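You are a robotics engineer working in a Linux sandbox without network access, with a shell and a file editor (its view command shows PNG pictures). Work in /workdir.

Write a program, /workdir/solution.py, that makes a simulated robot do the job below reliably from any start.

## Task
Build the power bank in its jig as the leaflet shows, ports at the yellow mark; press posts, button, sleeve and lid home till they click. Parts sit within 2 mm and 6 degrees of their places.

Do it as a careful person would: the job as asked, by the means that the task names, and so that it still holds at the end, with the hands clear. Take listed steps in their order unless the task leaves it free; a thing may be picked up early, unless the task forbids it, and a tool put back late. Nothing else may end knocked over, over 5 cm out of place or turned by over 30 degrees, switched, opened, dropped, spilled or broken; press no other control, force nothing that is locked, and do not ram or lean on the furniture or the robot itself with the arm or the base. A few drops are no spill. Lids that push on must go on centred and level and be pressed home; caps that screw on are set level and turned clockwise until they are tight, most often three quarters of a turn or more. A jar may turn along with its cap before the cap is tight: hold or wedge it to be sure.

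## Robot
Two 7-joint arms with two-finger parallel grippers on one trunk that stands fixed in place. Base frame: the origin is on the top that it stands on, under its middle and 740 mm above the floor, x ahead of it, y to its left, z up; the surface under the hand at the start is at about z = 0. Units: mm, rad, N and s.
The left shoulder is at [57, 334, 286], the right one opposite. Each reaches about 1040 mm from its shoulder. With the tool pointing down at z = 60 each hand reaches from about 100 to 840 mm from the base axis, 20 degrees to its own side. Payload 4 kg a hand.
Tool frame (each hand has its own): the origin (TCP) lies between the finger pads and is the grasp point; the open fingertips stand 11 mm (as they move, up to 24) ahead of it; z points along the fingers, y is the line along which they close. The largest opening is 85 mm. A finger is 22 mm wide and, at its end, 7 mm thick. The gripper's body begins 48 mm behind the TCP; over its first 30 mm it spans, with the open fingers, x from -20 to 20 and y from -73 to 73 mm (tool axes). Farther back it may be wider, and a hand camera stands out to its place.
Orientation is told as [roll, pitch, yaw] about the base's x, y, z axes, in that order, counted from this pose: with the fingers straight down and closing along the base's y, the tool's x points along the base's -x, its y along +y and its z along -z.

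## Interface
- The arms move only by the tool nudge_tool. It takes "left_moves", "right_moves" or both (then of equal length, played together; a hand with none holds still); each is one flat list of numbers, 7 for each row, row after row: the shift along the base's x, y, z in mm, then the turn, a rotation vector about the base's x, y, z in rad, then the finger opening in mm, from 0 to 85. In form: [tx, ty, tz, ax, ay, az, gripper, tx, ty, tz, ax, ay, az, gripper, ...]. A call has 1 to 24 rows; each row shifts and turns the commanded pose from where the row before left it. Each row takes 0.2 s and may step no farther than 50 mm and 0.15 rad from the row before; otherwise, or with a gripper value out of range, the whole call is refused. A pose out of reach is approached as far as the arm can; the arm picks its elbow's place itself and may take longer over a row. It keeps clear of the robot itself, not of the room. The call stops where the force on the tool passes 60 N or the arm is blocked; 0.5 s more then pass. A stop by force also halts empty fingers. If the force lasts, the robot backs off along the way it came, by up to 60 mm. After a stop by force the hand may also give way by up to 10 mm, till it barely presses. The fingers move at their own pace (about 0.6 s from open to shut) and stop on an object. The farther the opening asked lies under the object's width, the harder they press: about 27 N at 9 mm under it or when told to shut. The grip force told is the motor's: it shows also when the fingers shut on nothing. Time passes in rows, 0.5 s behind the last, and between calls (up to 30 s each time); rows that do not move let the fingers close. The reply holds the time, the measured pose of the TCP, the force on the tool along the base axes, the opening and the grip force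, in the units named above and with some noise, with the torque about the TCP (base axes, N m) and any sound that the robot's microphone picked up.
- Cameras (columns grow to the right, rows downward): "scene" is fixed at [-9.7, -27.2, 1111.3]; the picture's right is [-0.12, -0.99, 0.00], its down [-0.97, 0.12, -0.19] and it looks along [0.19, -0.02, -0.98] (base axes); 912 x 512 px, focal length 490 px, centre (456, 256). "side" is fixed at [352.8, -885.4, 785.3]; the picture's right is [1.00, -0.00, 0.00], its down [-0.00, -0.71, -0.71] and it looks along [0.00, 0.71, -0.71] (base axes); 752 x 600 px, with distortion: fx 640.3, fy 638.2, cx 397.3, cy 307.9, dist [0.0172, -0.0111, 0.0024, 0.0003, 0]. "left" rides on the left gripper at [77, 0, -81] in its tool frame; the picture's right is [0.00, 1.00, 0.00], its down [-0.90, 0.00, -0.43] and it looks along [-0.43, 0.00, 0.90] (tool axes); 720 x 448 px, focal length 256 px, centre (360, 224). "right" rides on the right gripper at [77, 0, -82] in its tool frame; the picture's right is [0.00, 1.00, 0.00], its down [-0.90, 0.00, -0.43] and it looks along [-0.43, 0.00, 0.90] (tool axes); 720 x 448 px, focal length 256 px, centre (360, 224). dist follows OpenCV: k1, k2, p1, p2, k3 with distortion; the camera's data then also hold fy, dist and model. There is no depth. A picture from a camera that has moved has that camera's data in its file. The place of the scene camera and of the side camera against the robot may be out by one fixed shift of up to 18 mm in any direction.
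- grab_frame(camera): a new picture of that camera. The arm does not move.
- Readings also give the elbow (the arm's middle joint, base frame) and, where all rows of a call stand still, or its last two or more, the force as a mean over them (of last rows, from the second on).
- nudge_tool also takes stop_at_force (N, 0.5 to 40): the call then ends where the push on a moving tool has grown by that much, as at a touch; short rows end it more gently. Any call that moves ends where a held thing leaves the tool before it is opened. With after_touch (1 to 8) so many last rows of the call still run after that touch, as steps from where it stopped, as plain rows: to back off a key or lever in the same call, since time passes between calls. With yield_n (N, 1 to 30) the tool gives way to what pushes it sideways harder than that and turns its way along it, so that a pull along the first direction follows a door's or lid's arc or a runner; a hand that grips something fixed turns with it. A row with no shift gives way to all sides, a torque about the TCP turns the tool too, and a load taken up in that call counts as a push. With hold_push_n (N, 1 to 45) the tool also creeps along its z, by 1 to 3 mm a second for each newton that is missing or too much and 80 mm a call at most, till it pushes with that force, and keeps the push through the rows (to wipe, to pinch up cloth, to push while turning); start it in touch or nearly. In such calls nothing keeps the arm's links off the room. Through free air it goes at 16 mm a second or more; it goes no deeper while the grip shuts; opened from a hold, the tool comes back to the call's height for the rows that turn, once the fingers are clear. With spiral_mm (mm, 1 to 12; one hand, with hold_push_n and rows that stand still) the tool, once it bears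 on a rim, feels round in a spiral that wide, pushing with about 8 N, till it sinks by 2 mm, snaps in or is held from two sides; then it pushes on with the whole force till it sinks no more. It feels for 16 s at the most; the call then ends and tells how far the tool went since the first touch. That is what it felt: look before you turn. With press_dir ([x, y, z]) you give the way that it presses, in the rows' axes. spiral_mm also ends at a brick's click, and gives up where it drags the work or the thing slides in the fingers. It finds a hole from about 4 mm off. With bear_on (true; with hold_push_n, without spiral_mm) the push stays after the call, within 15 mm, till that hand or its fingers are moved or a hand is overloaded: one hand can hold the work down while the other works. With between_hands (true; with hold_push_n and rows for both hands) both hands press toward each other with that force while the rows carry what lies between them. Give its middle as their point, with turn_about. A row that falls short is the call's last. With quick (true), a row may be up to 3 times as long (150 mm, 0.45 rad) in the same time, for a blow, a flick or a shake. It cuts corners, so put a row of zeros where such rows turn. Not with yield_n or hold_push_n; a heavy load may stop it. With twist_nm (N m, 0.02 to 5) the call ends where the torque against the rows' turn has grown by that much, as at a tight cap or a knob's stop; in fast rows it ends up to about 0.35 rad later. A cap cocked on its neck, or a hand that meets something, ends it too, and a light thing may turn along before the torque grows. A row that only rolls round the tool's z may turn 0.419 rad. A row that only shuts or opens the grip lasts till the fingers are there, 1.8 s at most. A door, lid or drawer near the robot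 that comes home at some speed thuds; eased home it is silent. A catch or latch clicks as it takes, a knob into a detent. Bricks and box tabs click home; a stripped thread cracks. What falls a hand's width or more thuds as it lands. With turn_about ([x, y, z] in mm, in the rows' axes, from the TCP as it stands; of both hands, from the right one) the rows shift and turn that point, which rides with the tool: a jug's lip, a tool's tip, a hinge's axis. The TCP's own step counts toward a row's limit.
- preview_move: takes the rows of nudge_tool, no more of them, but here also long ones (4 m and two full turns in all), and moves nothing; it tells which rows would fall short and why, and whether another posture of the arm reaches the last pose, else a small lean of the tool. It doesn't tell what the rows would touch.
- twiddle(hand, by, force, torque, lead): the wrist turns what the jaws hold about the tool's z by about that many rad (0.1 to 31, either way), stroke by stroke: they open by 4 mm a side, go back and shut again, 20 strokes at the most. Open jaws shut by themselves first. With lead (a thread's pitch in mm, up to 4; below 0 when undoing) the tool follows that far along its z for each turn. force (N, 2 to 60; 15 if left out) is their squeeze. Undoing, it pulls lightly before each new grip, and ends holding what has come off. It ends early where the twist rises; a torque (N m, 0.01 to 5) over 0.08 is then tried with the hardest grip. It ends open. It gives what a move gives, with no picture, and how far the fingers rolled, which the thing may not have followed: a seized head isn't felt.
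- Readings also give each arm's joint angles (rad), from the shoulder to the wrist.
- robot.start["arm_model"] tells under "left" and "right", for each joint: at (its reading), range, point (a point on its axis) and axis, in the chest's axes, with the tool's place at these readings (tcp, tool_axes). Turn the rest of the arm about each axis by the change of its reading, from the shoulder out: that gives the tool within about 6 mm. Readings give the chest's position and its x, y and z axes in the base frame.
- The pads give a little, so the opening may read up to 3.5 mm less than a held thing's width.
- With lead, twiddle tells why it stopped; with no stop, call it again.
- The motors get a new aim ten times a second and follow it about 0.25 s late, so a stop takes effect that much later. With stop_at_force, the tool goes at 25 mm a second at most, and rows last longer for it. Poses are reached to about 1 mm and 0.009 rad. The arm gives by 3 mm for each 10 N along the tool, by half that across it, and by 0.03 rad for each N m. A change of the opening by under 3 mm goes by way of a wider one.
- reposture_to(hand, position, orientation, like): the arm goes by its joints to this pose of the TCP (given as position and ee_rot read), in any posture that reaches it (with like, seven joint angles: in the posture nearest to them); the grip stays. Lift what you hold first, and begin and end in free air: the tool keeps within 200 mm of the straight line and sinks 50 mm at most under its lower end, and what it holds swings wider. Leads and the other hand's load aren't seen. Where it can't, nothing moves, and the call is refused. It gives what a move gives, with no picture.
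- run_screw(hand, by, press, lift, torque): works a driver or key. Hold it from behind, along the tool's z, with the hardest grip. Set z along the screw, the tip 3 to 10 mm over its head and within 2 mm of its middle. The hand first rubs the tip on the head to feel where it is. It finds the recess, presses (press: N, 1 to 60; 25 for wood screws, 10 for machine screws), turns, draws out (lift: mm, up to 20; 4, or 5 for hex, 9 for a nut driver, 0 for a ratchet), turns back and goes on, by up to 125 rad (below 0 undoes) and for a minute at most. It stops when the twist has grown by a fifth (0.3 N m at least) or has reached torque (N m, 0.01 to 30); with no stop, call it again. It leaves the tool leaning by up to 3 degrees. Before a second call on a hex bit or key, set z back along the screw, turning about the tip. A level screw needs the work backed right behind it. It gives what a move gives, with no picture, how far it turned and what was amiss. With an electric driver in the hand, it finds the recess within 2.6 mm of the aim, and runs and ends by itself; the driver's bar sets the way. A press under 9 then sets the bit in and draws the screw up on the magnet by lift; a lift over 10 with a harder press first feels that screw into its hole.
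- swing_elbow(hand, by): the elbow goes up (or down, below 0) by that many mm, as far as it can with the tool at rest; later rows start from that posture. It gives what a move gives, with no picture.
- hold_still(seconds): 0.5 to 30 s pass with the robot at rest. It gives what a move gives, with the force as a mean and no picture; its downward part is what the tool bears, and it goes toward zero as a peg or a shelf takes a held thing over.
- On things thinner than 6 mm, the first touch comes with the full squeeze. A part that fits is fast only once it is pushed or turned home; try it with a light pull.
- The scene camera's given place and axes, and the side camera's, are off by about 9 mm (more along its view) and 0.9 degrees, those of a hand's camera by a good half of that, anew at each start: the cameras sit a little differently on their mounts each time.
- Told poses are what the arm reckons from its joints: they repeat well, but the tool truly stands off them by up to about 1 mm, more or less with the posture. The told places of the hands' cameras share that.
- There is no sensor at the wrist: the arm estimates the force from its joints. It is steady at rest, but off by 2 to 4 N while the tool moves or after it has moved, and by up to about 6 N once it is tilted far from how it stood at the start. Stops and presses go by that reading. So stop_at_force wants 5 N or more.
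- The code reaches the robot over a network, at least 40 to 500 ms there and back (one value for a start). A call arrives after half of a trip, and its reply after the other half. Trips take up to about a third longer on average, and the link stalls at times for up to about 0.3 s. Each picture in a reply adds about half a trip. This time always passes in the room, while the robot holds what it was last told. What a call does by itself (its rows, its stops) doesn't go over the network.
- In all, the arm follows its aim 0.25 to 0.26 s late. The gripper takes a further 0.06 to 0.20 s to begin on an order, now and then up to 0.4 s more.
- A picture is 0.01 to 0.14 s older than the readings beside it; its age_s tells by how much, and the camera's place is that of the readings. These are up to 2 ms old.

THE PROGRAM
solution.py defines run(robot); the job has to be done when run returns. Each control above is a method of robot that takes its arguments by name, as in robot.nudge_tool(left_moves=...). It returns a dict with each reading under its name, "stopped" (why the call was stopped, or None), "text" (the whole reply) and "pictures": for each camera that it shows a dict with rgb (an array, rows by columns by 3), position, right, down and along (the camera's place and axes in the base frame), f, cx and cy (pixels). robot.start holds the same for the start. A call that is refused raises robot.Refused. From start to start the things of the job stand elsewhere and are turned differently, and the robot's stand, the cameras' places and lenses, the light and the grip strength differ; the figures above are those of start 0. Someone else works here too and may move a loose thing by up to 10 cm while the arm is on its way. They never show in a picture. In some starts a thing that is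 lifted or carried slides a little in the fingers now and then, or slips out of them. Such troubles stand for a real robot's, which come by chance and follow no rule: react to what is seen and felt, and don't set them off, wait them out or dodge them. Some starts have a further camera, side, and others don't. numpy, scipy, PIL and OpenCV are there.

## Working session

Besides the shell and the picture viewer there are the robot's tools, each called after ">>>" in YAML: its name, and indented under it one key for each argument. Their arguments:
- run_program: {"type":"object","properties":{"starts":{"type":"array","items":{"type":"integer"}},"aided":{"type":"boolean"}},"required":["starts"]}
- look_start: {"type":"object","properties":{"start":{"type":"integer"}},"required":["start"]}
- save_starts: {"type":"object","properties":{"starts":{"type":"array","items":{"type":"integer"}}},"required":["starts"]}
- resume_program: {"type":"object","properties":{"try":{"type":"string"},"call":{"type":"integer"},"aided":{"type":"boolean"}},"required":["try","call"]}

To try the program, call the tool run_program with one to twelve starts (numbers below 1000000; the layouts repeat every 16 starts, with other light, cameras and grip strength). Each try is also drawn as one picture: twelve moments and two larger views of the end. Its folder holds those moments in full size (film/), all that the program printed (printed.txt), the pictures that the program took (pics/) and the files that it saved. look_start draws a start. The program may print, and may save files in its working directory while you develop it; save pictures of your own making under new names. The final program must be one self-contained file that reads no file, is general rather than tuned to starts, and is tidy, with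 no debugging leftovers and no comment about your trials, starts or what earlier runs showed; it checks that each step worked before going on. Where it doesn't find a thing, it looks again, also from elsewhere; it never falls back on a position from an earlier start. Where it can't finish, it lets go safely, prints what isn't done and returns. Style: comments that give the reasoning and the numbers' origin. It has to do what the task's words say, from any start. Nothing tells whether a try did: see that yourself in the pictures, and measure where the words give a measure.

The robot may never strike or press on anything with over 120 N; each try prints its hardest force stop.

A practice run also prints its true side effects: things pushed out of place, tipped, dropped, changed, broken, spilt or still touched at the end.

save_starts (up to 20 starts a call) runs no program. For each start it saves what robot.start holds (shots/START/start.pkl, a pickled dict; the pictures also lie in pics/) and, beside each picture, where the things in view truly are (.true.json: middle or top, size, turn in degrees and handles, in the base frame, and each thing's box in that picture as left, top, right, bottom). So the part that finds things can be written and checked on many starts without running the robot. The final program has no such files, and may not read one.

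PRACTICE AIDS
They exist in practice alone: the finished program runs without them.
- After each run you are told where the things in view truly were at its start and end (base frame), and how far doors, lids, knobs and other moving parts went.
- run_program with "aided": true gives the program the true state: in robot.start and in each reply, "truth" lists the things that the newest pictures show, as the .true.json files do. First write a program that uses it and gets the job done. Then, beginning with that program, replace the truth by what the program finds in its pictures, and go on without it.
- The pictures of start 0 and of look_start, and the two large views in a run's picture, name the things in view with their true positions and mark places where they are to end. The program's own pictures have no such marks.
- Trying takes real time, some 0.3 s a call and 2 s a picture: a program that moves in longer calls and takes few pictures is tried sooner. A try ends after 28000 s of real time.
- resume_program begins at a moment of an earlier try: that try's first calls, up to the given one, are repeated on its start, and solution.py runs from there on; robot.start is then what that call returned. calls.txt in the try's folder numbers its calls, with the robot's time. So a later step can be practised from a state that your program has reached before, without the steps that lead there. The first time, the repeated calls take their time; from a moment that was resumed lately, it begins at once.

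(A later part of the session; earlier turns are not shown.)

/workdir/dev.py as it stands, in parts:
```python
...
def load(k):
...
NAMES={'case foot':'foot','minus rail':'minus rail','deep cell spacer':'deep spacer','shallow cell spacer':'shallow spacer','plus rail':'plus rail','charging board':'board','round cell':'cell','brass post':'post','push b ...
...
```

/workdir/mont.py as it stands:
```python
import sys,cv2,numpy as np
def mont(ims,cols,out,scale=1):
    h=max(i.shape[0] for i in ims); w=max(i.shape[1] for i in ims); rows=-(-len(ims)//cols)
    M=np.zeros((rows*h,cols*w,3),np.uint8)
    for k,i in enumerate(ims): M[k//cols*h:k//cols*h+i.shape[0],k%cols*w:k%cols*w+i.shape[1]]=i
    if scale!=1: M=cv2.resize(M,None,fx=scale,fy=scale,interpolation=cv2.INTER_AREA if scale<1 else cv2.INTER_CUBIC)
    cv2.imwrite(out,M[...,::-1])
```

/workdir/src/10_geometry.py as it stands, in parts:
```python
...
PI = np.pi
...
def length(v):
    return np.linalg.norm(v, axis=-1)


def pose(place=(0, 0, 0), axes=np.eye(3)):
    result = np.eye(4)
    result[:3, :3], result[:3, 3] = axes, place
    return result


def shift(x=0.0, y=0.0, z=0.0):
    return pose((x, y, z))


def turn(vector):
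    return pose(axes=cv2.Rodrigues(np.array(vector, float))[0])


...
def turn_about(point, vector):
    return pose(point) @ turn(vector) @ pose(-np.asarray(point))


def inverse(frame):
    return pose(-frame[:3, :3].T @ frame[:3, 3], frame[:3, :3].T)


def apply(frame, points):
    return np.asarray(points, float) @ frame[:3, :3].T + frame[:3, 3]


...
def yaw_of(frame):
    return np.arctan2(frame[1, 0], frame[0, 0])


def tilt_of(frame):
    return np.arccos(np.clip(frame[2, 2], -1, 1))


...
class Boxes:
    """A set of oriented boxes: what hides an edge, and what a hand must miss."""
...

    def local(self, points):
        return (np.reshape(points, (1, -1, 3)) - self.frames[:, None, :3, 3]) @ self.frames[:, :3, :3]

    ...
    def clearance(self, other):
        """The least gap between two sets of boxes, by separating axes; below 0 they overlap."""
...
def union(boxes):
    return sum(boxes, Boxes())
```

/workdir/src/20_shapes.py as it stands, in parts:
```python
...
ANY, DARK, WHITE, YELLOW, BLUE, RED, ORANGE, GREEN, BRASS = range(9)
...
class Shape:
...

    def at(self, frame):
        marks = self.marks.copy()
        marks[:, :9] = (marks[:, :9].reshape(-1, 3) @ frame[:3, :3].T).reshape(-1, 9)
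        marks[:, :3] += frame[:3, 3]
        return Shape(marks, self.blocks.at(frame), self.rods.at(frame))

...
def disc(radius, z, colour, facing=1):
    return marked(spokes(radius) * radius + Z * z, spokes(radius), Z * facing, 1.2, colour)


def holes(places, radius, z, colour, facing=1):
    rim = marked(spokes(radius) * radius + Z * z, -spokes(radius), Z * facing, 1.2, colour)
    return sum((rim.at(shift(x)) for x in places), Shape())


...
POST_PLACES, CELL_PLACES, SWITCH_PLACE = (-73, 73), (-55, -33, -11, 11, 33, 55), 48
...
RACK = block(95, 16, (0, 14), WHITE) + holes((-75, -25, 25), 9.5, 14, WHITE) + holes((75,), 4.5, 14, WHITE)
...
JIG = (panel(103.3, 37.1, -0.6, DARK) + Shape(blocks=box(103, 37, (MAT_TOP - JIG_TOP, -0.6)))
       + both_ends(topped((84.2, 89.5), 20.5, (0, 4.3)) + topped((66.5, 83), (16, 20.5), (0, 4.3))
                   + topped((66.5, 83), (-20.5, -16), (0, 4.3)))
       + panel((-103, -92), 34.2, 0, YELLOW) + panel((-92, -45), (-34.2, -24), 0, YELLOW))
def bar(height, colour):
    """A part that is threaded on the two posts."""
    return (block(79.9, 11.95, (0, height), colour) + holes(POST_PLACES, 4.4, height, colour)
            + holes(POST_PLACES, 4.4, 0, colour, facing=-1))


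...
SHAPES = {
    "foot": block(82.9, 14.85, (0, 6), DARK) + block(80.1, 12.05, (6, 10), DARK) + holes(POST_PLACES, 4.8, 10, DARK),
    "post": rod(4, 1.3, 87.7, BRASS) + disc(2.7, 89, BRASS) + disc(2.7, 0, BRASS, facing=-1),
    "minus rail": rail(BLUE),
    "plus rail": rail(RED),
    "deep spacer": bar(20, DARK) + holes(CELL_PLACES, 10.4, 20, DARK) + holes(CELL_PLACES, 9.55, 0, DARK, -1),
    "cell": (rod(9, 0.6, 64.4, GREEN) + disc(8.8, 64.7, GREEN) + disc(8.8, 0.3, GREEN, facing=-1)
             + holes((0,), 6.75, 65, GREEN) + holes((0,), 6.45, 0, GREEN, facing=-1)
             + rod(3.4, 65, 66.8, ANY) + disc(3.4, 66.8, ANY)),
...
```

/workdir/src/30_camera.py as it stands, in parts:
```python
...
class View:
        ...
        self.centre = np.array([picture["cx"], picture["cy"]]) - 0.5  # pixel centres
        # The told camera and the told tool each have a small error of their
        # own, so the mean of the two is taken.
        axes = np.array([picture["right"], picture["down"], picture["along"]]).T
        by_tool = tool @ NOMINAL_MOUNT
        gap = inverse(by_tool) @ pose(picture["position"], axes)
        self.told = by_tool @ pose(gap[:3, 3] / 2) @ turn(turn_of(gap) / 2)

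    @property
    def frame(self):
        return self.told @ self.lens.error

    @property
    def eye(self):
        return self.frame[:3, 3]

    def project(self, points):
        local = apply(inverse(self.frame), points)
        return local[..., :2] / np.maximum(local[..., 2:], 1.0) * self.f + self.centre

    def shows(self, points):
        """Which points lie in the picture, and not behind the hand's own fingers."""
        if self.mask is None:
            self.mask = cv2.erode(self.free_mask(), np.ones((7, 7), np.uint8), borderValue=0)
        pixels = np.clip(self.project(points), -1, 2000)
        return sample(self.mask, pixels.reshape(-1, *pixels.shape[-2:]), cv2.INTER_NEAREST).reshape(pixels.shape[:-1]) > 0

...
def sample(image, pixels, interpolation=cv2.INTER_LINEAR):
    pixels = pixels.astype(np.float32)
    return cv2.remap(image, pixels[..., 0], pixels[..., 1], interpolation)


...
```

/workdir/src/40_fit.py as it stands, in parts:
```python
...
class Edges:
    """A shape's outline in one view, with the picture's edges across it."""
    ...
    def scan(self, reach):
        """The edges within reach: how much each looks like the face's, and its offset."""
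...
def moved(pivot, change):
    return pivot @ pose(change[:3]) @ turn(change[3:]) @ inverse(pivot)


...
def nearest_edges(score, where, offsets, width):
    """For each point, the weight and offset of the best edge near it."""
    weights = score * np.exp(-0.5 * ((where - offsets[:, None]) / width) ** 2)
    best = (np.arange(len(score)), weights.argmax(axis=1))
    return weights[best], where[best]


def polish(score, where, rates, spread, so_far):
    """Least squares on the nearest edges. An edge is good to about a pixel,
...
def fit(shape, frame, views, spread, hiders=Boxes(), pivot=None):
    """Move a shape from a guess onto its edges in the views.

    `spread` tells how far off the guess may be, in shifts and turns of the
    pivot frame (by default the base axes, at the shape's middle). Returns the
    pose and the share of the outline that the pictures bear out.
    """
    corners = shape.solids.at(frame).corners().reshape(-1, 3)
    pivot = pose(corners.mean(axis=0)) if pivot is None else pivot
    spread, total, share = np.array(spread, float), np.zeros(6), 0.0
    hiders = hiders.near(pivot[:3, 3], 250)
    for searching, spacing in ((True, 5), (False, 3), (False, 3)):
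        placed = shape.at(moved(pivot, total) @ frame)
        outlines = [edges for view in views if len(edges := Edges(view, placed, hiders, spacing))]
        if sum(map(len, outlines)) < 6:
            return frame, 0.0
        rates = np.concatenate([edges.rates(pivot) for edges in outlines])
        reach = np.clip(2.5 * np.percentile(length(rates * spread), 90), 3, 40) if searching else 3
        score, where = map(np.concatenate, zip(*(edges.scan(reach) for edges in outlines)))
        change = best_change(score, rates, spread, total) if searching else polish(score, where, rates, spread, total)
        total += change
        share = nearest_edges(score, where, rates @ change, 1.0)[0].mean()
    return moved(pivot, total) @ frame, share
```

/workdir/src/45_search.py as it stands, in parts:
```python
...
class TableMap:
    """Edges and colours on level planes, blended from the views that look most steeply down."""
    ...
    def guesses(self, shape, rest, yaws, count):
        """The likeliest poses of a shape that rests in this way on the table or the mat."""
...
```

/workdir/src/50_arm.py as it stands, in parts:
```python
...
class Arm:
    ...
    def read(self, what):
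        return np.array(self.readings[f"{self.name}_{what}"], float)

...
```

View /tmp/a.png

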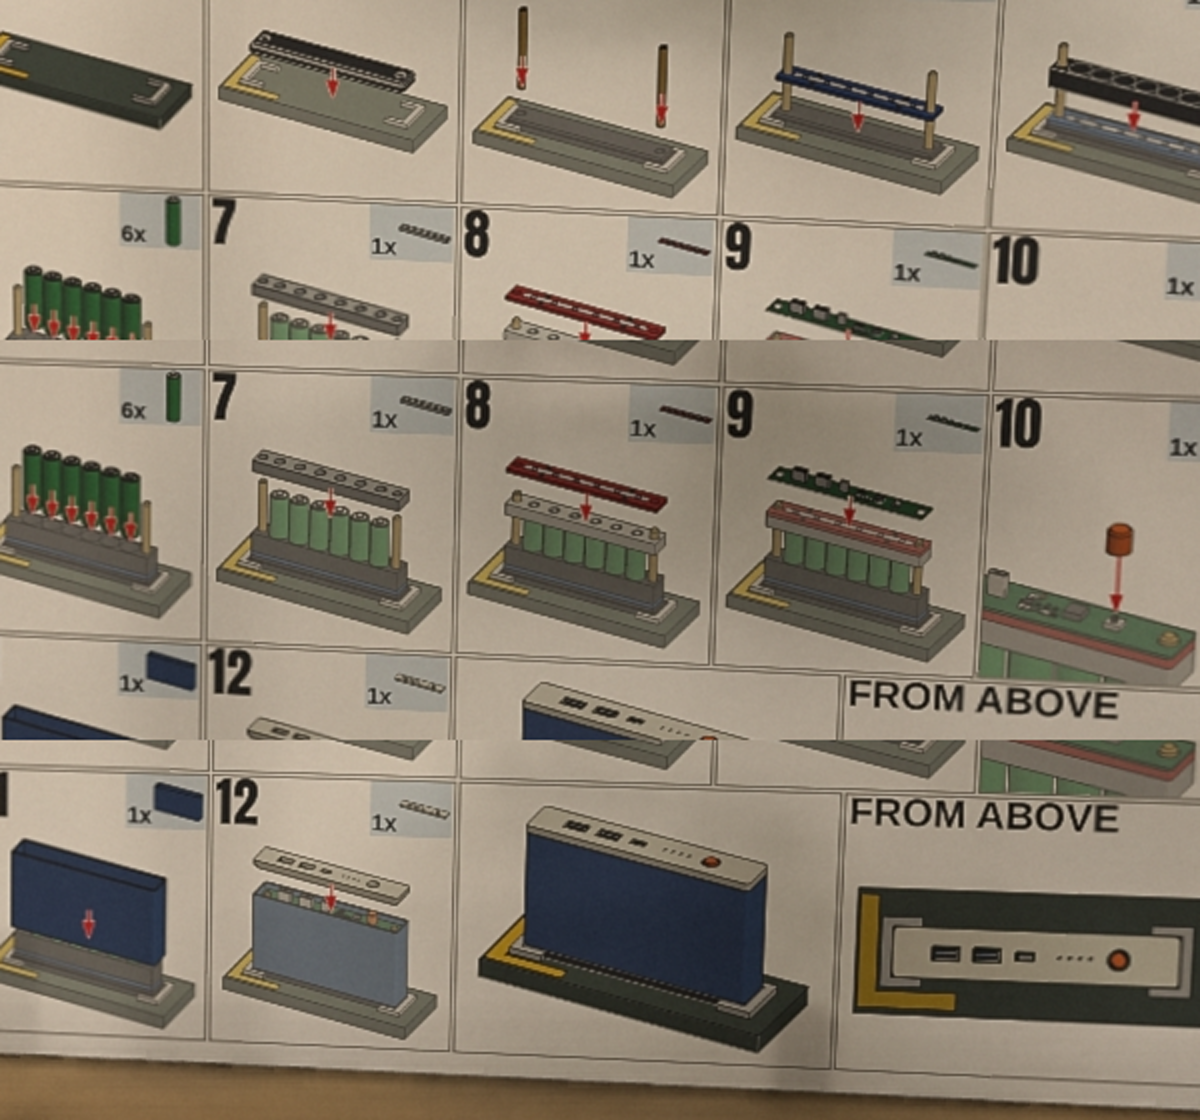

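```bash
cd /workdir && python - <<'E'
import re
s=open('src/10_geometry.py').read()
s=s.replace('''    def local(self, points):''','''    def bounds(self):
        corners = self.corners().reshape(-1, 3)
        return np.array([corners.min(axis=0), corners.max(axis=0)])

    def local(self, points):''')
open('src/10_geometry.py','w').write(s)
s=open('src/20_shapes.py').read()
s=s.replace('''    def at(self, frame):
        marks''','''    @property
    def middle(self):
        return self.solids.bounds().mean(axis=0)

    def at(self, frame):
        marks''')
open('src/20_shapes.py','w').write(s)
s=open('src/40_fit.py').read()
s=s.replace('''    corners = shape.solids.at(frame).corners().reshape(-1, 3)
    pivot = pose(corners.mean(axis=0)) if pivot is None else pivot
''','''    pivot = frame @ pose(shape.middle) if pivot is None else pivot
''').replace("(by default the base axes, at the shape's middle)","(by default the shape's axes, at its middle)")
s+='''

def evidence(shape, views, hiders=Boxes()):
    """The length of outline (pixels) that the pictures bear out, less what they do not."""
    total = 0.0
    for view in views:
        if len(edges := Edges(view, shape, hiders, 1.5)):
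            total += 3 * (nearest_edges(*edges.scan(3), np.zeros(len(edges)), 0.8)[0] - 0.4).sum()
    return total
'''
open('src/40_fit.py','w').write(s)
E
cat > src/46_things.py <<'E'

# ---------------------------------------------------------------------------
# The loose parts
# ---------------------------------------------------------------------------

ROUND = ("post", "cell", "button")


def nearest_views(views, point, count):
    showing = [view for view in views if view.shows(point[None])[0]]
    return sorted(showing, key=lambda view: length(view.eye - point))[:count]


def resting(shape, roll):
    """The pose of a shape that lies at the origin, rolled about its x."""
    low, high = shape.solids.at(turn(X * roll)).bounds()
    return shift(*-(low + high)[:2] / 2, -low[2]) @ turn(X * roll)


class Thing:
    def __init__(self, kind, frame):
        self.kind, self.shape, self.frame = kind, SHAPES[kind], frame
        self.share = 0.0

    @property
    def solids(self):
        return self.shape.solids.at(self.frame)

    @property
    def middle(self):
        return apply(self.frame, self.shape.middle)

    def refit(self, views, off, hiders=Boxes()):
        """Fit the pose to the views, from a guess that is about `off` mm wrong."""
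        if self.kind not in ROUND:
            turns = (0.03, 0.015, 0.015)
        elif abs(self.frame[2, 2]) > 0.95:
            turns = (0.003, 0.003, 1e-4)  # what stands on so small an end stands straight
        else:
            turns = np.array([1, 1, 1e-3]) * 0.7 / self.shape.middle[2]
        self.frame, self.share = fit(self.shape, self.frame, views, off * np.r_[1, 1, 1, turns], hiders)
        return self

    def twins(self):
        """Poses with nearly the same outline: turned over, or end for end."""
        axes = {"post": (), "sleeve": (), "board": (X, Y, Z), "lid": (X, Y, Z)}.get(self.kind, (X,))
        middle = self.shape.solids.frames[0, :3, 3] if self.kind in ("board", "cell") else self.shape.middle
        return [Thing(self.kind, self.frame @ turn_about(middle, axis * PI)) for axis in axes]

    def choose_twin(self, views, hiders=Boxes()):
        """Settle which way round it lies. In doubt, it is the right way up."""
        options = [self] + [twin.refit(views, 1, hiders) for twin in self.twins()]
        self.merits = [evidence(self.shape.at(option.frame), views, hiders) + 8 * option.frame[2, 2] for option in options]
        best = options[np.argmax(self.merits)]
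        self.frame, self.share = best.frame, best.share


def candidates(table, views, kind, count):
    """Places where a part of this kind may be, each fitted to the nearest views."""
    shape, found = SHAPES[kind], []
    for roll in {"post": (PI / 2,), "board": (0, PI), "shallow spacer": (0, PI / 2, PI)}.get(kind, (0, PI / 2)):
        yaws = [0] if kind in ROUND and roll == 0 else np.arange(0, 2 * PI if kind == "board" else PI, 0.07)
        for _, frame in table.guesses(shape, resting(shape, roll), yaws, count + 2):
            thing = Thing(kind, frame)
            near = nearest_views(views, thing.middle, 5)
            if thing.refit(near, 4).share > 0.25:
                found.append(thing.refit(near, 2))
    return found
E
cat > t9.py <<'E'
from dev import *
N={'cell':6,'post':2}
for k in map(int,sys.argv[1:]):
    V,T,J=load(k); t0=time.time(); M=TableMap(V,(20,-640),(730,560)); C=[]
    for kind in SHAPES: C+=candidates(M,V,kind,N.get(kind,1))
    for s in(-1,1):
        t=Thing('post',J@shift(352*s,75,8)); C.append(t.refit(nearest_views(V,t.middle,5),2))
    fixed=union(RACK.solids.at(J@shift(352*s,0,8)@turn(Z*PI/2)) for s in(-1,1))+JIG.solids.at(J@shift(0,-10,22))
    acc=[]; rej=[]
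    for t in sorted(C,key=lambda t:-t.share):
        free=t.solids.clearance(union(a.solids for a in acc)+(fixed if t.kind!='post' or t.frame[2,2]<.9 else Boxes()))>-3
        if free and sum(a.kind==t.kind for a in acc)<N.get(t.kind,1): acc.append(t)
        else:
            o=[a for a in acc if a.solids.clearance(t.solids)<-3]
            if free or (o and t.share>o[0].share-.15): rej.append('%s%s%d'%(t.kind[:4],'' if free else '/'+o[0].kind[:4],t.share*100))
    out=[]
    for t in acc:
        t.choose_twin(nearest_views(V,t.middle,6),union(a.shape.hiders.at(a.frame) for a in acc if a is not t))
        tr=sorted([x for x in T if NAMES[x['name']]==t.kind],key=lambda x:length(t.middle-x['centre'])); s='%s %d'%(t.kind[:4],t.share*100)
        m=np.sort(t.merits)
        if len(m)>1 and m[-1]-m[-2]<40: s+='(m%d)'%(m[-1]-m[-2])
        if tr:
            x=tr[0]; d=length(t.middle-x['centre']); dt=np.degrees(tilt_of(t.frame))-x['tilt']; per=360 if t.kind in('board','lid') else 180; dy=(np.degrees(yaw_of(t.frame))-x['yaw']+per/2)%per-per/2
            if d>2.5 or abs(dt)>3 or (t.kind not in ROUND and abs(dy)>2): s+=' !!d%.1f t%d y%d'%(d,dt,dy)
        if t.share<.6 or '(' in s or '!' in s: out.append(s)
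    print(k,'%.0fs'%(time.time()-t0),len(acc),', '.join(out),'| rej',' '.join(rej[:5]),flush=True)
    pickle.dump([(t.kind,t.frame) for t in acc],open(f'/tmp/things{k}.pkl','wb'))
E
export OMP_NUM_THREADS=1 OPENBLAS_NUM_THREADS=1; (python t9.py 0 1 2 3 4 5 6 7 >/tmp/o1 2>&1 & python t9.py 8 9 10 11 12 13 14 15 > /tmp/o2 2>&1; wait); cat /tmp/o1 /tmp/o2
```

```text
0 52s 17 shal 77 !!d3.1 t1 y0, butt 77(m12), cell 71 !!d2.8 t0 y0, cell 58, cell 57, boar 50(m9) !!d9.4 t178 y0 | rej plus56 shal54 deep/deep54 deep/deep49 boar46
1 50s 17 shal 79 !!d1.0 t4 y0, minu 80 !!d2.2 t178 y0, butt 71(m20), boar 62 !!d1.5 t3 y0, cell 60(m22) !!d3.4 t0 y0, post 59, post 58, cell 49, cell 47 | rej shal/shal64 deep/deep64 boar61 boar/boar47 foot46
2 52s 17 butt 73(m18), cell 59, cell 53, lid 31(m0) | rej shal59 boar56 foot55 deep55 post46
3 52s 17 butt 84(m16), shal 78 !!d0.6 t4 y0, cell 56, slee 55, post 54, cell 54 | rej boar64 deep/deep57 foot57 shal53 foot42
4 54s 17 deep 77(m18) !!d0.9 t178 y0, butt 69(m12), post 59, cell 59, post 58, cell 57, boar 57, cell 57, cell 56 | rej foot55 boar54 butt/butt54 shal49 foot48
5 52s 17 butt 80(m5), deep 80 !!d0.7 t178 y0, post 56, cell 56, cell 53, cell 51, boar 55 | rej deep/deep63 deep/deep61 shal52 boar48 foot47
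6 53s 17 butt 87(m7), cell 67(m0), cell 65(m11) !!d2.6 t0 y0, cell 58, cell 52, cell 46(m37) !!d3.1 t0 y0 | rej boar78 foot60 lid/post50 shal48 boar47
7 56s 17 butt 80(m9), cell 80(m23), cell 60(m22), post 55, post 54, boar 52 | rej deep/deep71 butt/butt67 shal/shal65 foot52 lid/post51
8 51s 17 shal 77 !!d3.3 t2 y0, deep 70 !!d2.3 t134 y0, butt 64(m7), cell 59, post 58, cell 56, cell 55, cell 55, post 55, boar 45 | rej foot60 deep/deep58 deep/deep57 butt/butt55 shal54
9 50s 16 butt 87(m16), cell 58, cell 58, post 56, boar 52, cell 50, cell 48(m9) | rej deep/deep66 deep/deep65 boar49 shal49 foot49
10 52s 17 butt 74(m17), cell 59, cell 56 | rej boar67 lid/post56 shal55 deep/deep53 deep/deep52
11 52s 17 butt 84(m13), cell 51, post 50, cell 43 | rej foot64 boar57 shal/shal48 shal/shal48 slee36
12 55s 17 butt 83(m15), shal 78 !!d0.6 t3 y0, cell 59, post 57, post 56, cell 53, cell 52, cell 50, cell 47, boar 47, cell 46 | rej deep/deep63 boar46 foot44 lid/post43 slee34
13 52s 17 butt 71(m15), post 59, post 59, cell 55 | rej boar66 butt/butt56 foot54 shal54 shal52
14 53s 17 butt 82(m2), shal 80 !!d2.2 t5 y0, deep 75 !!d3.4 t0 y0, boar 57, cell 56, cell 56, cell 55, post 54, cell 54, cell 49 !!d4.1 t0 y47, cell 49 | rej boar57 foot50 deep46 boar43 foot32
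15 56s 17 butt 78(m2) !!d3.6 t0 y-59, shal 78 !!d3.3 t10 y0, deep 69 !!d3.3 t0 y0, minu 69 !!d2.6 t178 y0, cell 62(m3) !!d2.7 t0 y0, cell 57, cell 56, slee 53, cell 53 !!d3.7 t0 y37, post 53 !!d2.6 t0 y0, boar 52, cell 46 | rej deep/deep56 foot52 boar49 deep41 foot39
```

```bash
cd /workdir && cat >> dev.py <<'E'
def support_pic(v,S,size=(400,200),hiders=None,gamma=.7,dots=True):
    P=v.project(S.solids.corners().reshape(-1,3)); c=P.mean(0)
    d=np.linalg.svd(P-c,full_matrices=False)[2][0]; A=np.array([d,[-d[1],d[0]]])
    Q=(P-c)@A.T; c=c+(Q.max(0)+Q.min(0))/2@A
    z=min(np.array(size)/(np.ptp(Q,axis=0)+14)); M=np.c_[A*z,np.array(size)/2-A@c*z]
    im=cv2.warpAffine(v.rgb,M,size,flags=cv2.INTER_CUBIC); im=(np.clip(im*v.lens.gain/255.,0,1)**gamma*255).astype(np.uint8)
    e=Edges(v,S,hiders or Boxes(),2.5)
    if dots and len(e):
        w=nearest_edges(*e.scan(3),np.zeros(len(e)),1.)[0]
        for q,x in zip(e.pixel@M[:,:2].T+M[:,2],w): cv2.circle(im,(int(q[0]*16),int(q[1]*16)),16,(0,255,255) if x>.6 else (255,255,0) if x>.3 else (255,0,255),-1,cv2.LINE_AA,4)
    return im
def things(k): return [Thing(*x) for x in pickle.load(open(f'/tmp/things{k}.pkl','rb'))]
E
cat > t8.py <<'E'
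from dev import *
ims=[]
for k,kind,n in[(11,'cell',5),(12,'cell',4),(6,'cell',5),(8,'board',0),(5,'deep spacer',0),(15,'shallow spacer',0)]:
    V,T,J=load(k); t=[t for t in things(k) if t.kind==kind][n]
    for v in nearest_views(V,t.middle,3): ims.append(support_pic(v,t.shape.at(t.frame),(500,170)))
mont(ims,3,'/tmp/a.png')
E
python t8.py
```

```text
(no output)
```

View /tmp/a.png

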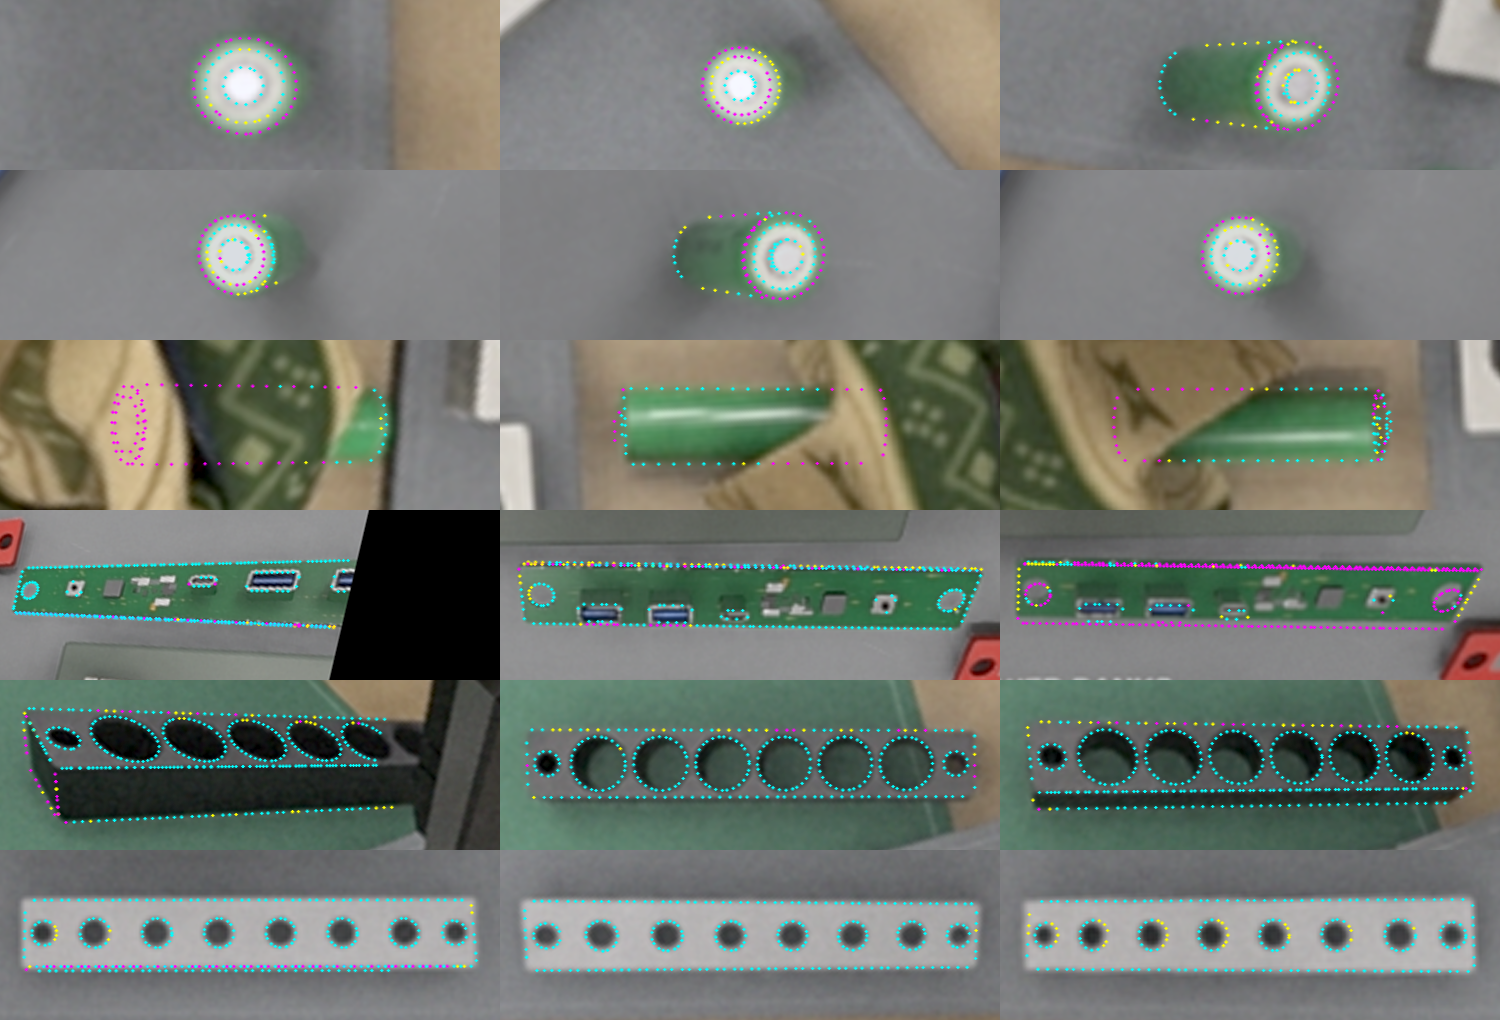

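```bash
cd /workdir && cat > t8.py <<'E'
from dev import *
ims=[]
for k,kind in[(6,'board'),(10,'board'),(11,'foot'),(8,'foot'),(2,'shallow spacer'),(2,'lid'),(9,'lid'),(0,'board')]:
    V,T,J=load(k); M=TableMap(V,(20,-640),(730,560)); C=sorted(candidates(M,V,kind,1),key=lambda t:-t.share)
    tr=[x for x in T if NAMES[x['name']]==kind]
    print(k,kind,[(t.middle.astype(int).tolist(),int(np.degrees(tilt_of(t.frame))),round(float(t.share),2)) for t in C[:5]])
    t=[t for t in C if (not tr and abs(abs(t.middle[1]-J[1,3])-352)>12) or (tr and (length(t.middle-tr[0]['centre'])>20)==(k>0))]
    if not t: continue
    t=t[0]
    for v in nearest_views(V,t.middle,3): ims.append(support_pic(v,t.shape.at(t.frame),(500,130)))
mont(ims,3,'/tmp/a.png')
for k in(14,15,8,6):
    V,T,J=load(k); D=[]
    for t in things(k):
        tr=sorted([x for x in T if NAMES[x['name']]==t.kind],key=lambda x:length(t.middle-x['centre']))
        if tr: D.append([*t.middle-tr[0]['centre'],t.middle[1]])
    D=np.array(D); print(k,np.median(D[D[:,3]>100],0),np.median(D[D[:,3]<-100],0))
E
python t8.py
```

```text
6 board [([480, -430, 6], 2, 0.79), ([480, -429, -5], 179, 0.78), ([504, -438, 6], 1, 0.59), ([521, -444, -5], 179, 0.47), ([521, -444, 6], 0, 0.46)]
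10 board [([392, -502, 5], 1, 0.68), ([392, -502, -5], 179, 0.68), ([417, -504, 5], 1, 0.5)]
11 foot [([190, 272, 12], 0, 0.77), ([286, -323, 7], 87, 0.65), ([375, 153, 17], 3, 0.51), ([83, 112, 8], 3, 0.3), ([644, -561, 11], 71, 0.29)]
8 foot [([208, 236, 8], 3, 0.75), ([384, -373, 4], 91, 0.6), ([245, 7, 12], 19, 0.49), ([252, 9, 17], 86, 0.48), ([382, 375, 7], 95, 0.45)]
2 shallow spacer [([437, 272, 14], 1, 0.93), ([437, 293, 14], 0, 0.69), ([437, 250, 14], 0, 0.67), ([501, 169, 6], 80, 0.6), ([438, 255, 14], 174, 0.44)]
2 lid [([327, 401, 19], 4, 0.58), ([321, -301, 16], 4, 0.54), ([342, -301, 16], 4, 0.49), ([330, 421, 17], 98, 0.31), ([331, 391, 17], 101, 0.3)]
9 lid [([371, -351, 19], 11, 0.47), ([389, -351, 19], 11, 0.46), ([369, 350, 22], 6, 0.44), ([378, 367, 7], 88, 0.31), ([385, -371, 12], 69, 0.24)]
0 board [([212, -356, 17], 5, 0.49), ([213, -356, 6], 174, 0.46), ([211, -381, 16], 5, 0.4), ([212, -381, 5], 175, 0.38)]
14 [  0.4    0.04  -1.84 272.04] [  -0.29   -0.01   -0.81 -273.61]
15 [  0.73   0.45  -2.41 294.31] [  -0.77    0.09   -0.47 -289.41]
8 [  0.95   0.94  -0.87 248.26] [   0.12    0.08   -0.74 -237.74]
6 [ -0.42  -0.94  -0.69 251.  ] [   0.02   -0.06    0.09 -307.13]
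```

View /tmp/a.png

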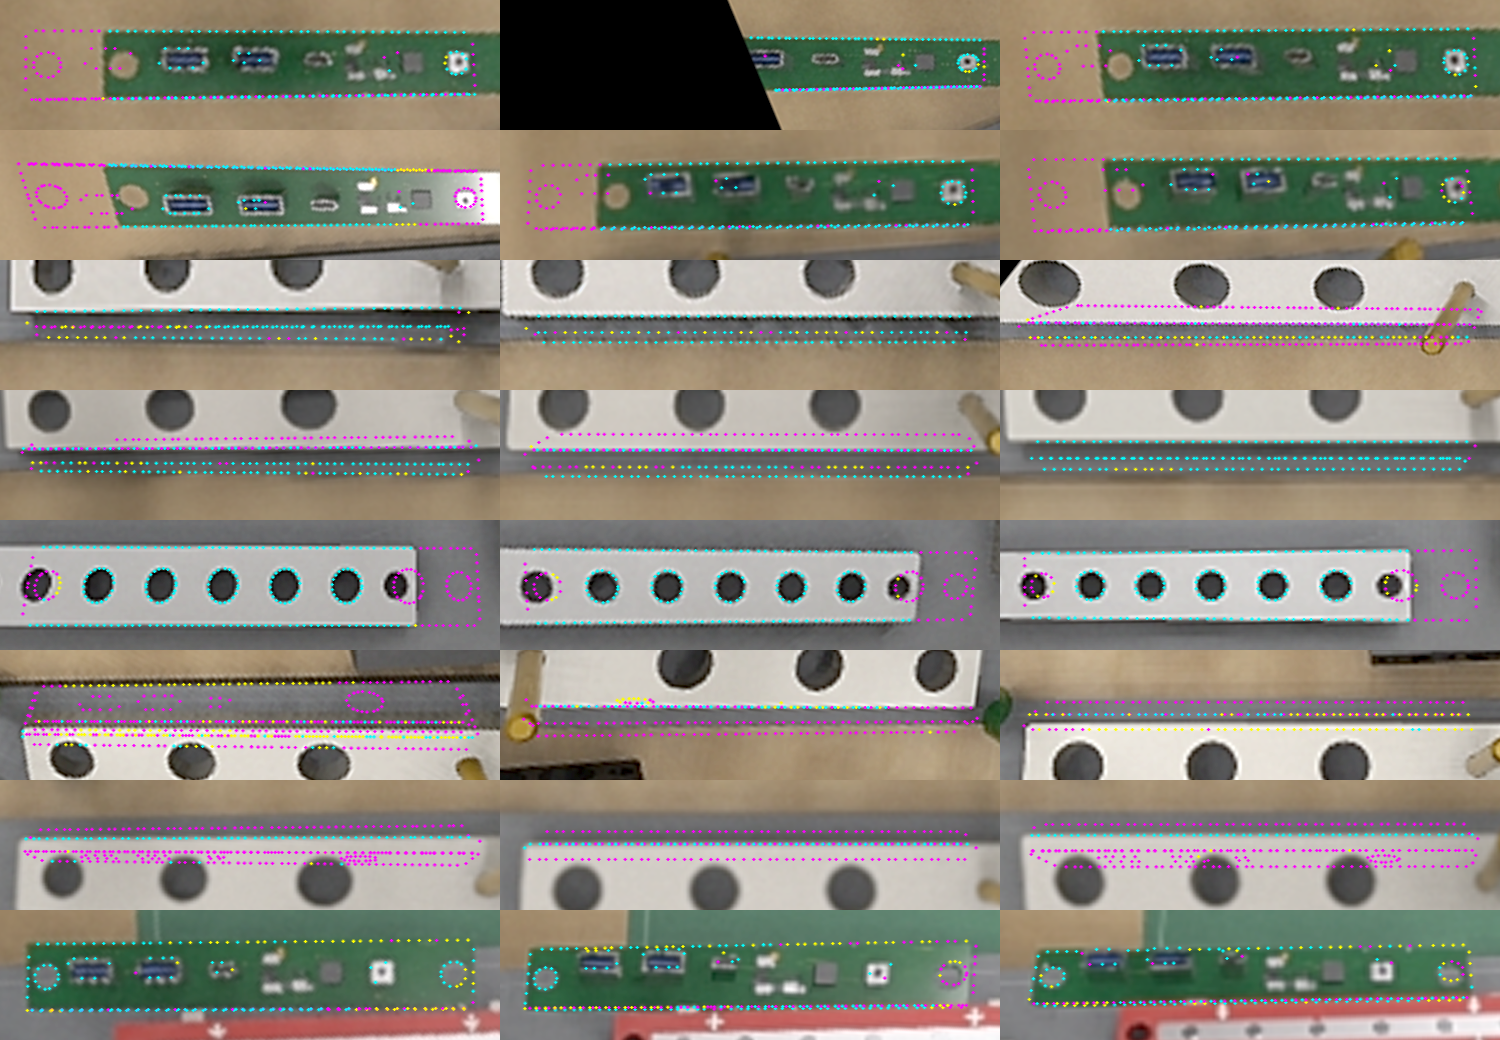

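```bash
cd /workdir && cat >> dev.py <<'E'
def mosaic(V,z=8,low=(20,-640),high=(730,560),s=1.):
    u,w=np.meshgrid(np.arange(high[1],low[1],-1/s),np.arange(high[0],low[0],-1/s)); P=np.dstack([w,u,0*u+z]); A=0; W=0
    for v in V:
        d=P-v.eye; wt=(v.shows(P)*(np.abs(d[...,2])/length(d))**16*(300/v.eye[2])**2)[...,None]; A=A+sample(v.rgb,v.project(P))*v.lens.gain*wt; W=W+wt
    return (np.clip(A/(W+1e-9)/255,0,1)**.7*255).astype(np.uint8)
E
cat > t8.py <<'E'
from dev import *
mont([mosaic(load(k)[0],s=.9) for k in(2,9)],1,'/tmp/a.png')
E
python t8.py
```

```text
(no output)
```

View /tmp/a.png

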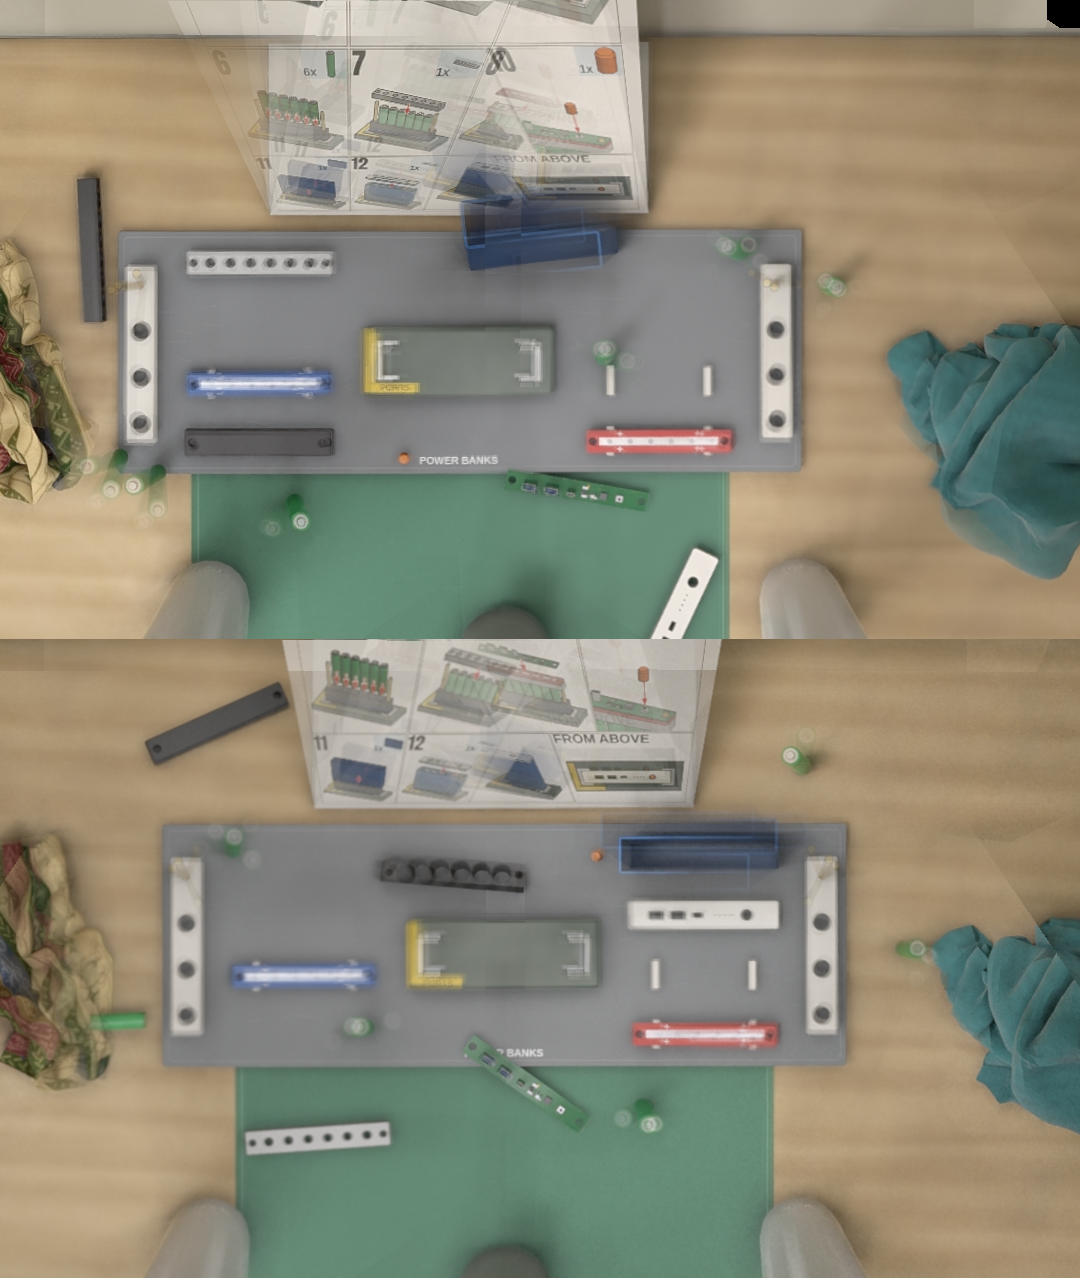

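```bash
cd /workdir && python - <<'E'
import numpy as np
e=np.array([352.8,-885.4,785.3]); r=np.array([1,0,0.]); d=np.array([0,-.707,-.707]); a=np.array([0,.707,-.707])
for p in[(35,0),(125,185),(205,210),(228,225),(215,250)]:
    v=r*(p[0]-397.3)/640+d*(p[1]-307.9)/638+a; print(p,(e+v*(-e[1]/v[1])).round())
E
python - <<'E'
s=open('/workdir/src/20_shapes.py').read()
s=s.replace("+ holes((0,), 6.75, 65, GREEN) + holes((0,), 6.45, 0, GREEN, facing=-1)","+ disc(6.75, 65, ANY) + disc(6.45, 0, ANY, facing=-1)")
s=s.replace('''    "deep spacer": bar(20, DARK) + holes(CELL_PLACES, 10.4, 20, DARK) + holes(CELL_PLACES, 9.55, 0, DARK, -1),''',
'''    "deep spacer": (bar(20, DARK) + holes(CELL_PLACES, 10.4, 20, DARK) + holes(CELL_PLACES, 9.55, 0, DARK, -1)),''')
open('/workdir/src/20_shapes.py','w').write(s)
s=open('/workdir/src/40_fit.py').read()
s+='''

def calibrate_by_shapes(views, things):
    """Trim both cameras' mounts, and the places of things whose height is known."""
    lenses = list(dict.fromkeys(view.lens for view in views))
    spread = np.array([(0.7, 1.0, 2.0, 0.002, 0.002, 0.002)] * len(lenses)
                      + [(2, 2, 0.01, 1e-4, 1e-4, 0.01)] * len(things)).ravel()
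    total = np.zeros(len(spread))
    for _ in range(4):
        scans, rates = [], []
        for (number, thing), view in itertools.product(enumerate(things, len(lenses)), views):
            if len(edges := Edges(view, thing.shape.at(thing.frame), Boxes(), 10)):
                rate = np.zeros((len(edges), len(lenses) + len(things), 6))
                rate[:, lenses.index(view.lens)], rate[:, number] = -edges.rates(view.frame), edges.rates(thing.frame)
                scans.append(edges.scan(3))
                rates.append(rate.reshape(len(edges), -1))
        change = polish(*map(np.concatenate, (*zip(*scans), rates)), spread, total)
        total += change
        moves = [moved(np.eye(4), step) for step in change.reshape(-1, 6)]
        for lens, move in zip(lenses, moves):
            lens.error = lens.error @ move
        for thing, move in zip(things, moves[len(lenses):]):
            thing.frame = thing.frame @ move
'''
open('/workdir/src/40_fit.py','w').write(s)
E
cat > t8.py <<'E'
from dev import *
SHAPES['jig']=JIG; SHAPES['rack']=RACK
def err(V,T,k):
    out=[]
    for h in('left','right'):
        D=[]
        for t in things(k):
            tr=sorted([x for x in T if NAMES[x['name']]==t.kind],key=lambda x:length(t.middle-x['centre']))
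            if tr and t.kind in('foot','shallow spacer','plus rail','minus rail','sleeve','cell','button','deep spacer') and t.middle[1]*(1 if h=='left' else -1)>0 and t.frame[2,2]>.9:
                t.refit(nearest_views([v for v in V if v.h==h],t.middle,5),2); D.append([*t.middle-tr[0]['centre'],t.share])
        out.append(np.mean(D,0))
    return np.concatenate(out)
for k in map(int,sys.argv[1:]):
    V,T,J=load(k); e0=err(V,T,k)
    S=[Thing('jig',J@shift(0,-10,22))]+[Thing('rack',J@shift(352*s,0,8)@turn(Z*PI/2)) for s in(-1,1)]
    for t in S: t.frame,q=fit(t.shape,t.frame,nearest_views(V,t.middle,8),(2,2,.01,1e-4,1e-4,.01))
    L=[V[0].lens,V[-1].lens]; E=[l.error for l in L]
    calibrate_by_shapes(V,S)
    print(k,e0,'->',err(V,T,k),S[0].frame[:3,3]-J[:3,3],*[(inverse(e)@l.error)[:3,3].round(1) for e,l in zip(E,L)],flush=True)
E
export OMP_NUM_THREADS=1 OPENBLAS_NUM_THREADS=1; (python t8.py 0 1 2 3 4 5 6 7 >/tmp/o1 2>&1 & python t8.py 8 9 10 11 12 13 14 15 > /tmp/o2 2>&1; wait); cat /tmp/o1 /tmp/o2
```

```text
(35, 0) [-125.    0.  476.]
(125, 185) [-94.   0. 186.]
(205, 210) [ 27.   0. 135.]
(228, 225) [ 60.   0. 104.]
(215, 250) [26.  0. 47.]
0 [ 1.23 -0.87 -1.38  0.76 -0.33  0.44  0.45  0.71] -> [ 1.2  -0.89  0.6   0.75 -0.39  0.41 -0.47  0.7 ] [-10.43  -0.05  22.01] [-1.4  1.4 -2.2] [-0.1 -0.4  1. ]
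1 [-0.95  0.3   0.29  0.76  1.01  0.54 -0.68  0.63] -> [-0.97  0.28 -0.41  0.77  1.01  0.48 -0.37  0.62] [-10.01   0.42  22.  ] [-0.5 -0.6  0.6] [0.1 0.8 0.1]
2 [-1.16  0.05  0.45  0.77  0.9   0.62 -0.95  0.72] -> [-1.09 -0.19 -0.16  0.77  0.82  0.49  0.17  0.72] [-10.49   0.55  22.  ] [-0.8 -0.   0.9] [-0.1  1.1 -0.7]
3 [ 0.08  0.06 -0.15  0.7   0.3  -0.36 -0.26  0.75] -> [ 0.1   0.03 -0.44  0.7   0.28 -0.33 -0.01  0.75] [-9.78 -0.08 22.  ] [ 0.1 -0.5 -0.1] [ 0.3  0.1 -0.2]
4 [ 0.53 -0.29 -0.92  0.72  0.07  0.23 -0.17  0.66] -> [ 0.55 -0.29 -0.01  0.72  0.21  0.21 -0.76  0.65] [-9.73 -0.23 22.01] [-0.1  0.5 -1. ] [ 0.1 -0.9  0.4]
5 [ 0.   -0.11 -0.16  0.75  0.21 -0.3  -0.24  0.65] -> [ 0.02 -0.12 -0.18  0.75  0.29 -0.34 -0.27  0.65] [-9.95 -0.08 22.  ] [-0.2  0.   0. ] [-0.  -0.3 -0.2]
6 [-0.42 -0.79 -0.64  0.76 -0.25  0.06  0.07  0.77] -> [-0.47 -0.84 -0.22  0.75 -0.24  0.01 -0.31  0.77] [-10.31  -0.62  22.01] [ 0.5 -0.1 -0.8] [-0.1 -0.5  0.3]
7 [ 0.04  0.02 -0.12  0.78  0.53 -0.27 -0.6   0.72] -> [ 0.07  0.01  0.16  0.78  0.55 -0.28 -0.41  0.72] [-9.65  0.25 22.  ] [-0.2  0.1 -0.4] [-0.4  0.1 -0. ]
8 [ 1.32  0.76 -1.31  0.7   0.2   0.02 -0.55  0.69] -> [ 1.25  0.76  0.56  0.69  0.31  0.03 -0.22  0.67] [-9.33  0.41 22.  ] [ 0.8  1.5 -1.7] [-0.5 -0.3 -1. ]
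9 [-0.19  0.53  0.42  0.67  0.82 -0.01 -0.99  0.74] -> [-0.24  0.54 -0.17  0.67  0.76  0.01 -0.18  0.74] [-9.63  0.6  22.  ] [-0.1 -0.6  0.4] [-0.5  0.7 -0.7]
10 [-0.43  0.8   1.29  0.74  0.59  0.31 -0.65  0.75] -> [-0.5   0.79 -0.15  0.74  0.54  0.26 -0.3   0.75] [-9.41  0.68 22.  ] [ 0.4 -1.5  1.5] [-0.4  0.5 -0.3]
11 [-0.44 -0.02  0.5   0.65 -0.64  0.1   0.2   0.76] -> [-0.46 -0.04 -0.04  0.65 -0.66  0.17 -0.08  0.75] [-10.52  -0.02  22.  ] [ 0.7 -0.4  0.6] [-0.2 -0.3  0.2]
12 [-0.14  0.42 -0.61  0.71  0.24  0.63 -0.39  0.64] -> [-0.11  0.54 -0.01  0.7   0.27  0.48 -0.28  0.61] [-9.88  0.8  22.  ] [ 0.4  0.8 -0.3] [-0.3  0.  -0.3]
13 [ 0.16  0.28 -0.69  0.72  0.39 -0.18 -0.13  0.77] -> [ 0.11  0.26 -0.2   0.72  0.37 -0.17  0.04  0.77] [-9.73  0.09 22.  ] [ 0.5  0.1 -0.6] [-0.1  0.1 -0.2]
14 [ 0.53  0.09 -2.14  0.67 -0.31  0.01 -0.66  0.69] -> [ 0.65  0.14 -0.26  0.67 -0.3  -0.04 -0.09  0.69] [-9.6   0.05 22.  ] [ 0.6  1.3 -1.7] [ 0.3  0.8 -0.4]
15 [ 0.84  0.51 -2.5   0.68 -1.18 -0.26 -0.37  0.66] -> [ 0.93  0.58  0.29  0.69 -0.87  0.03 -0.11  0.65] [-10.34  -0.11  22.  ] [ 0.   1.3 -2.2] [ 0.1 -0.2 -0.4]
```

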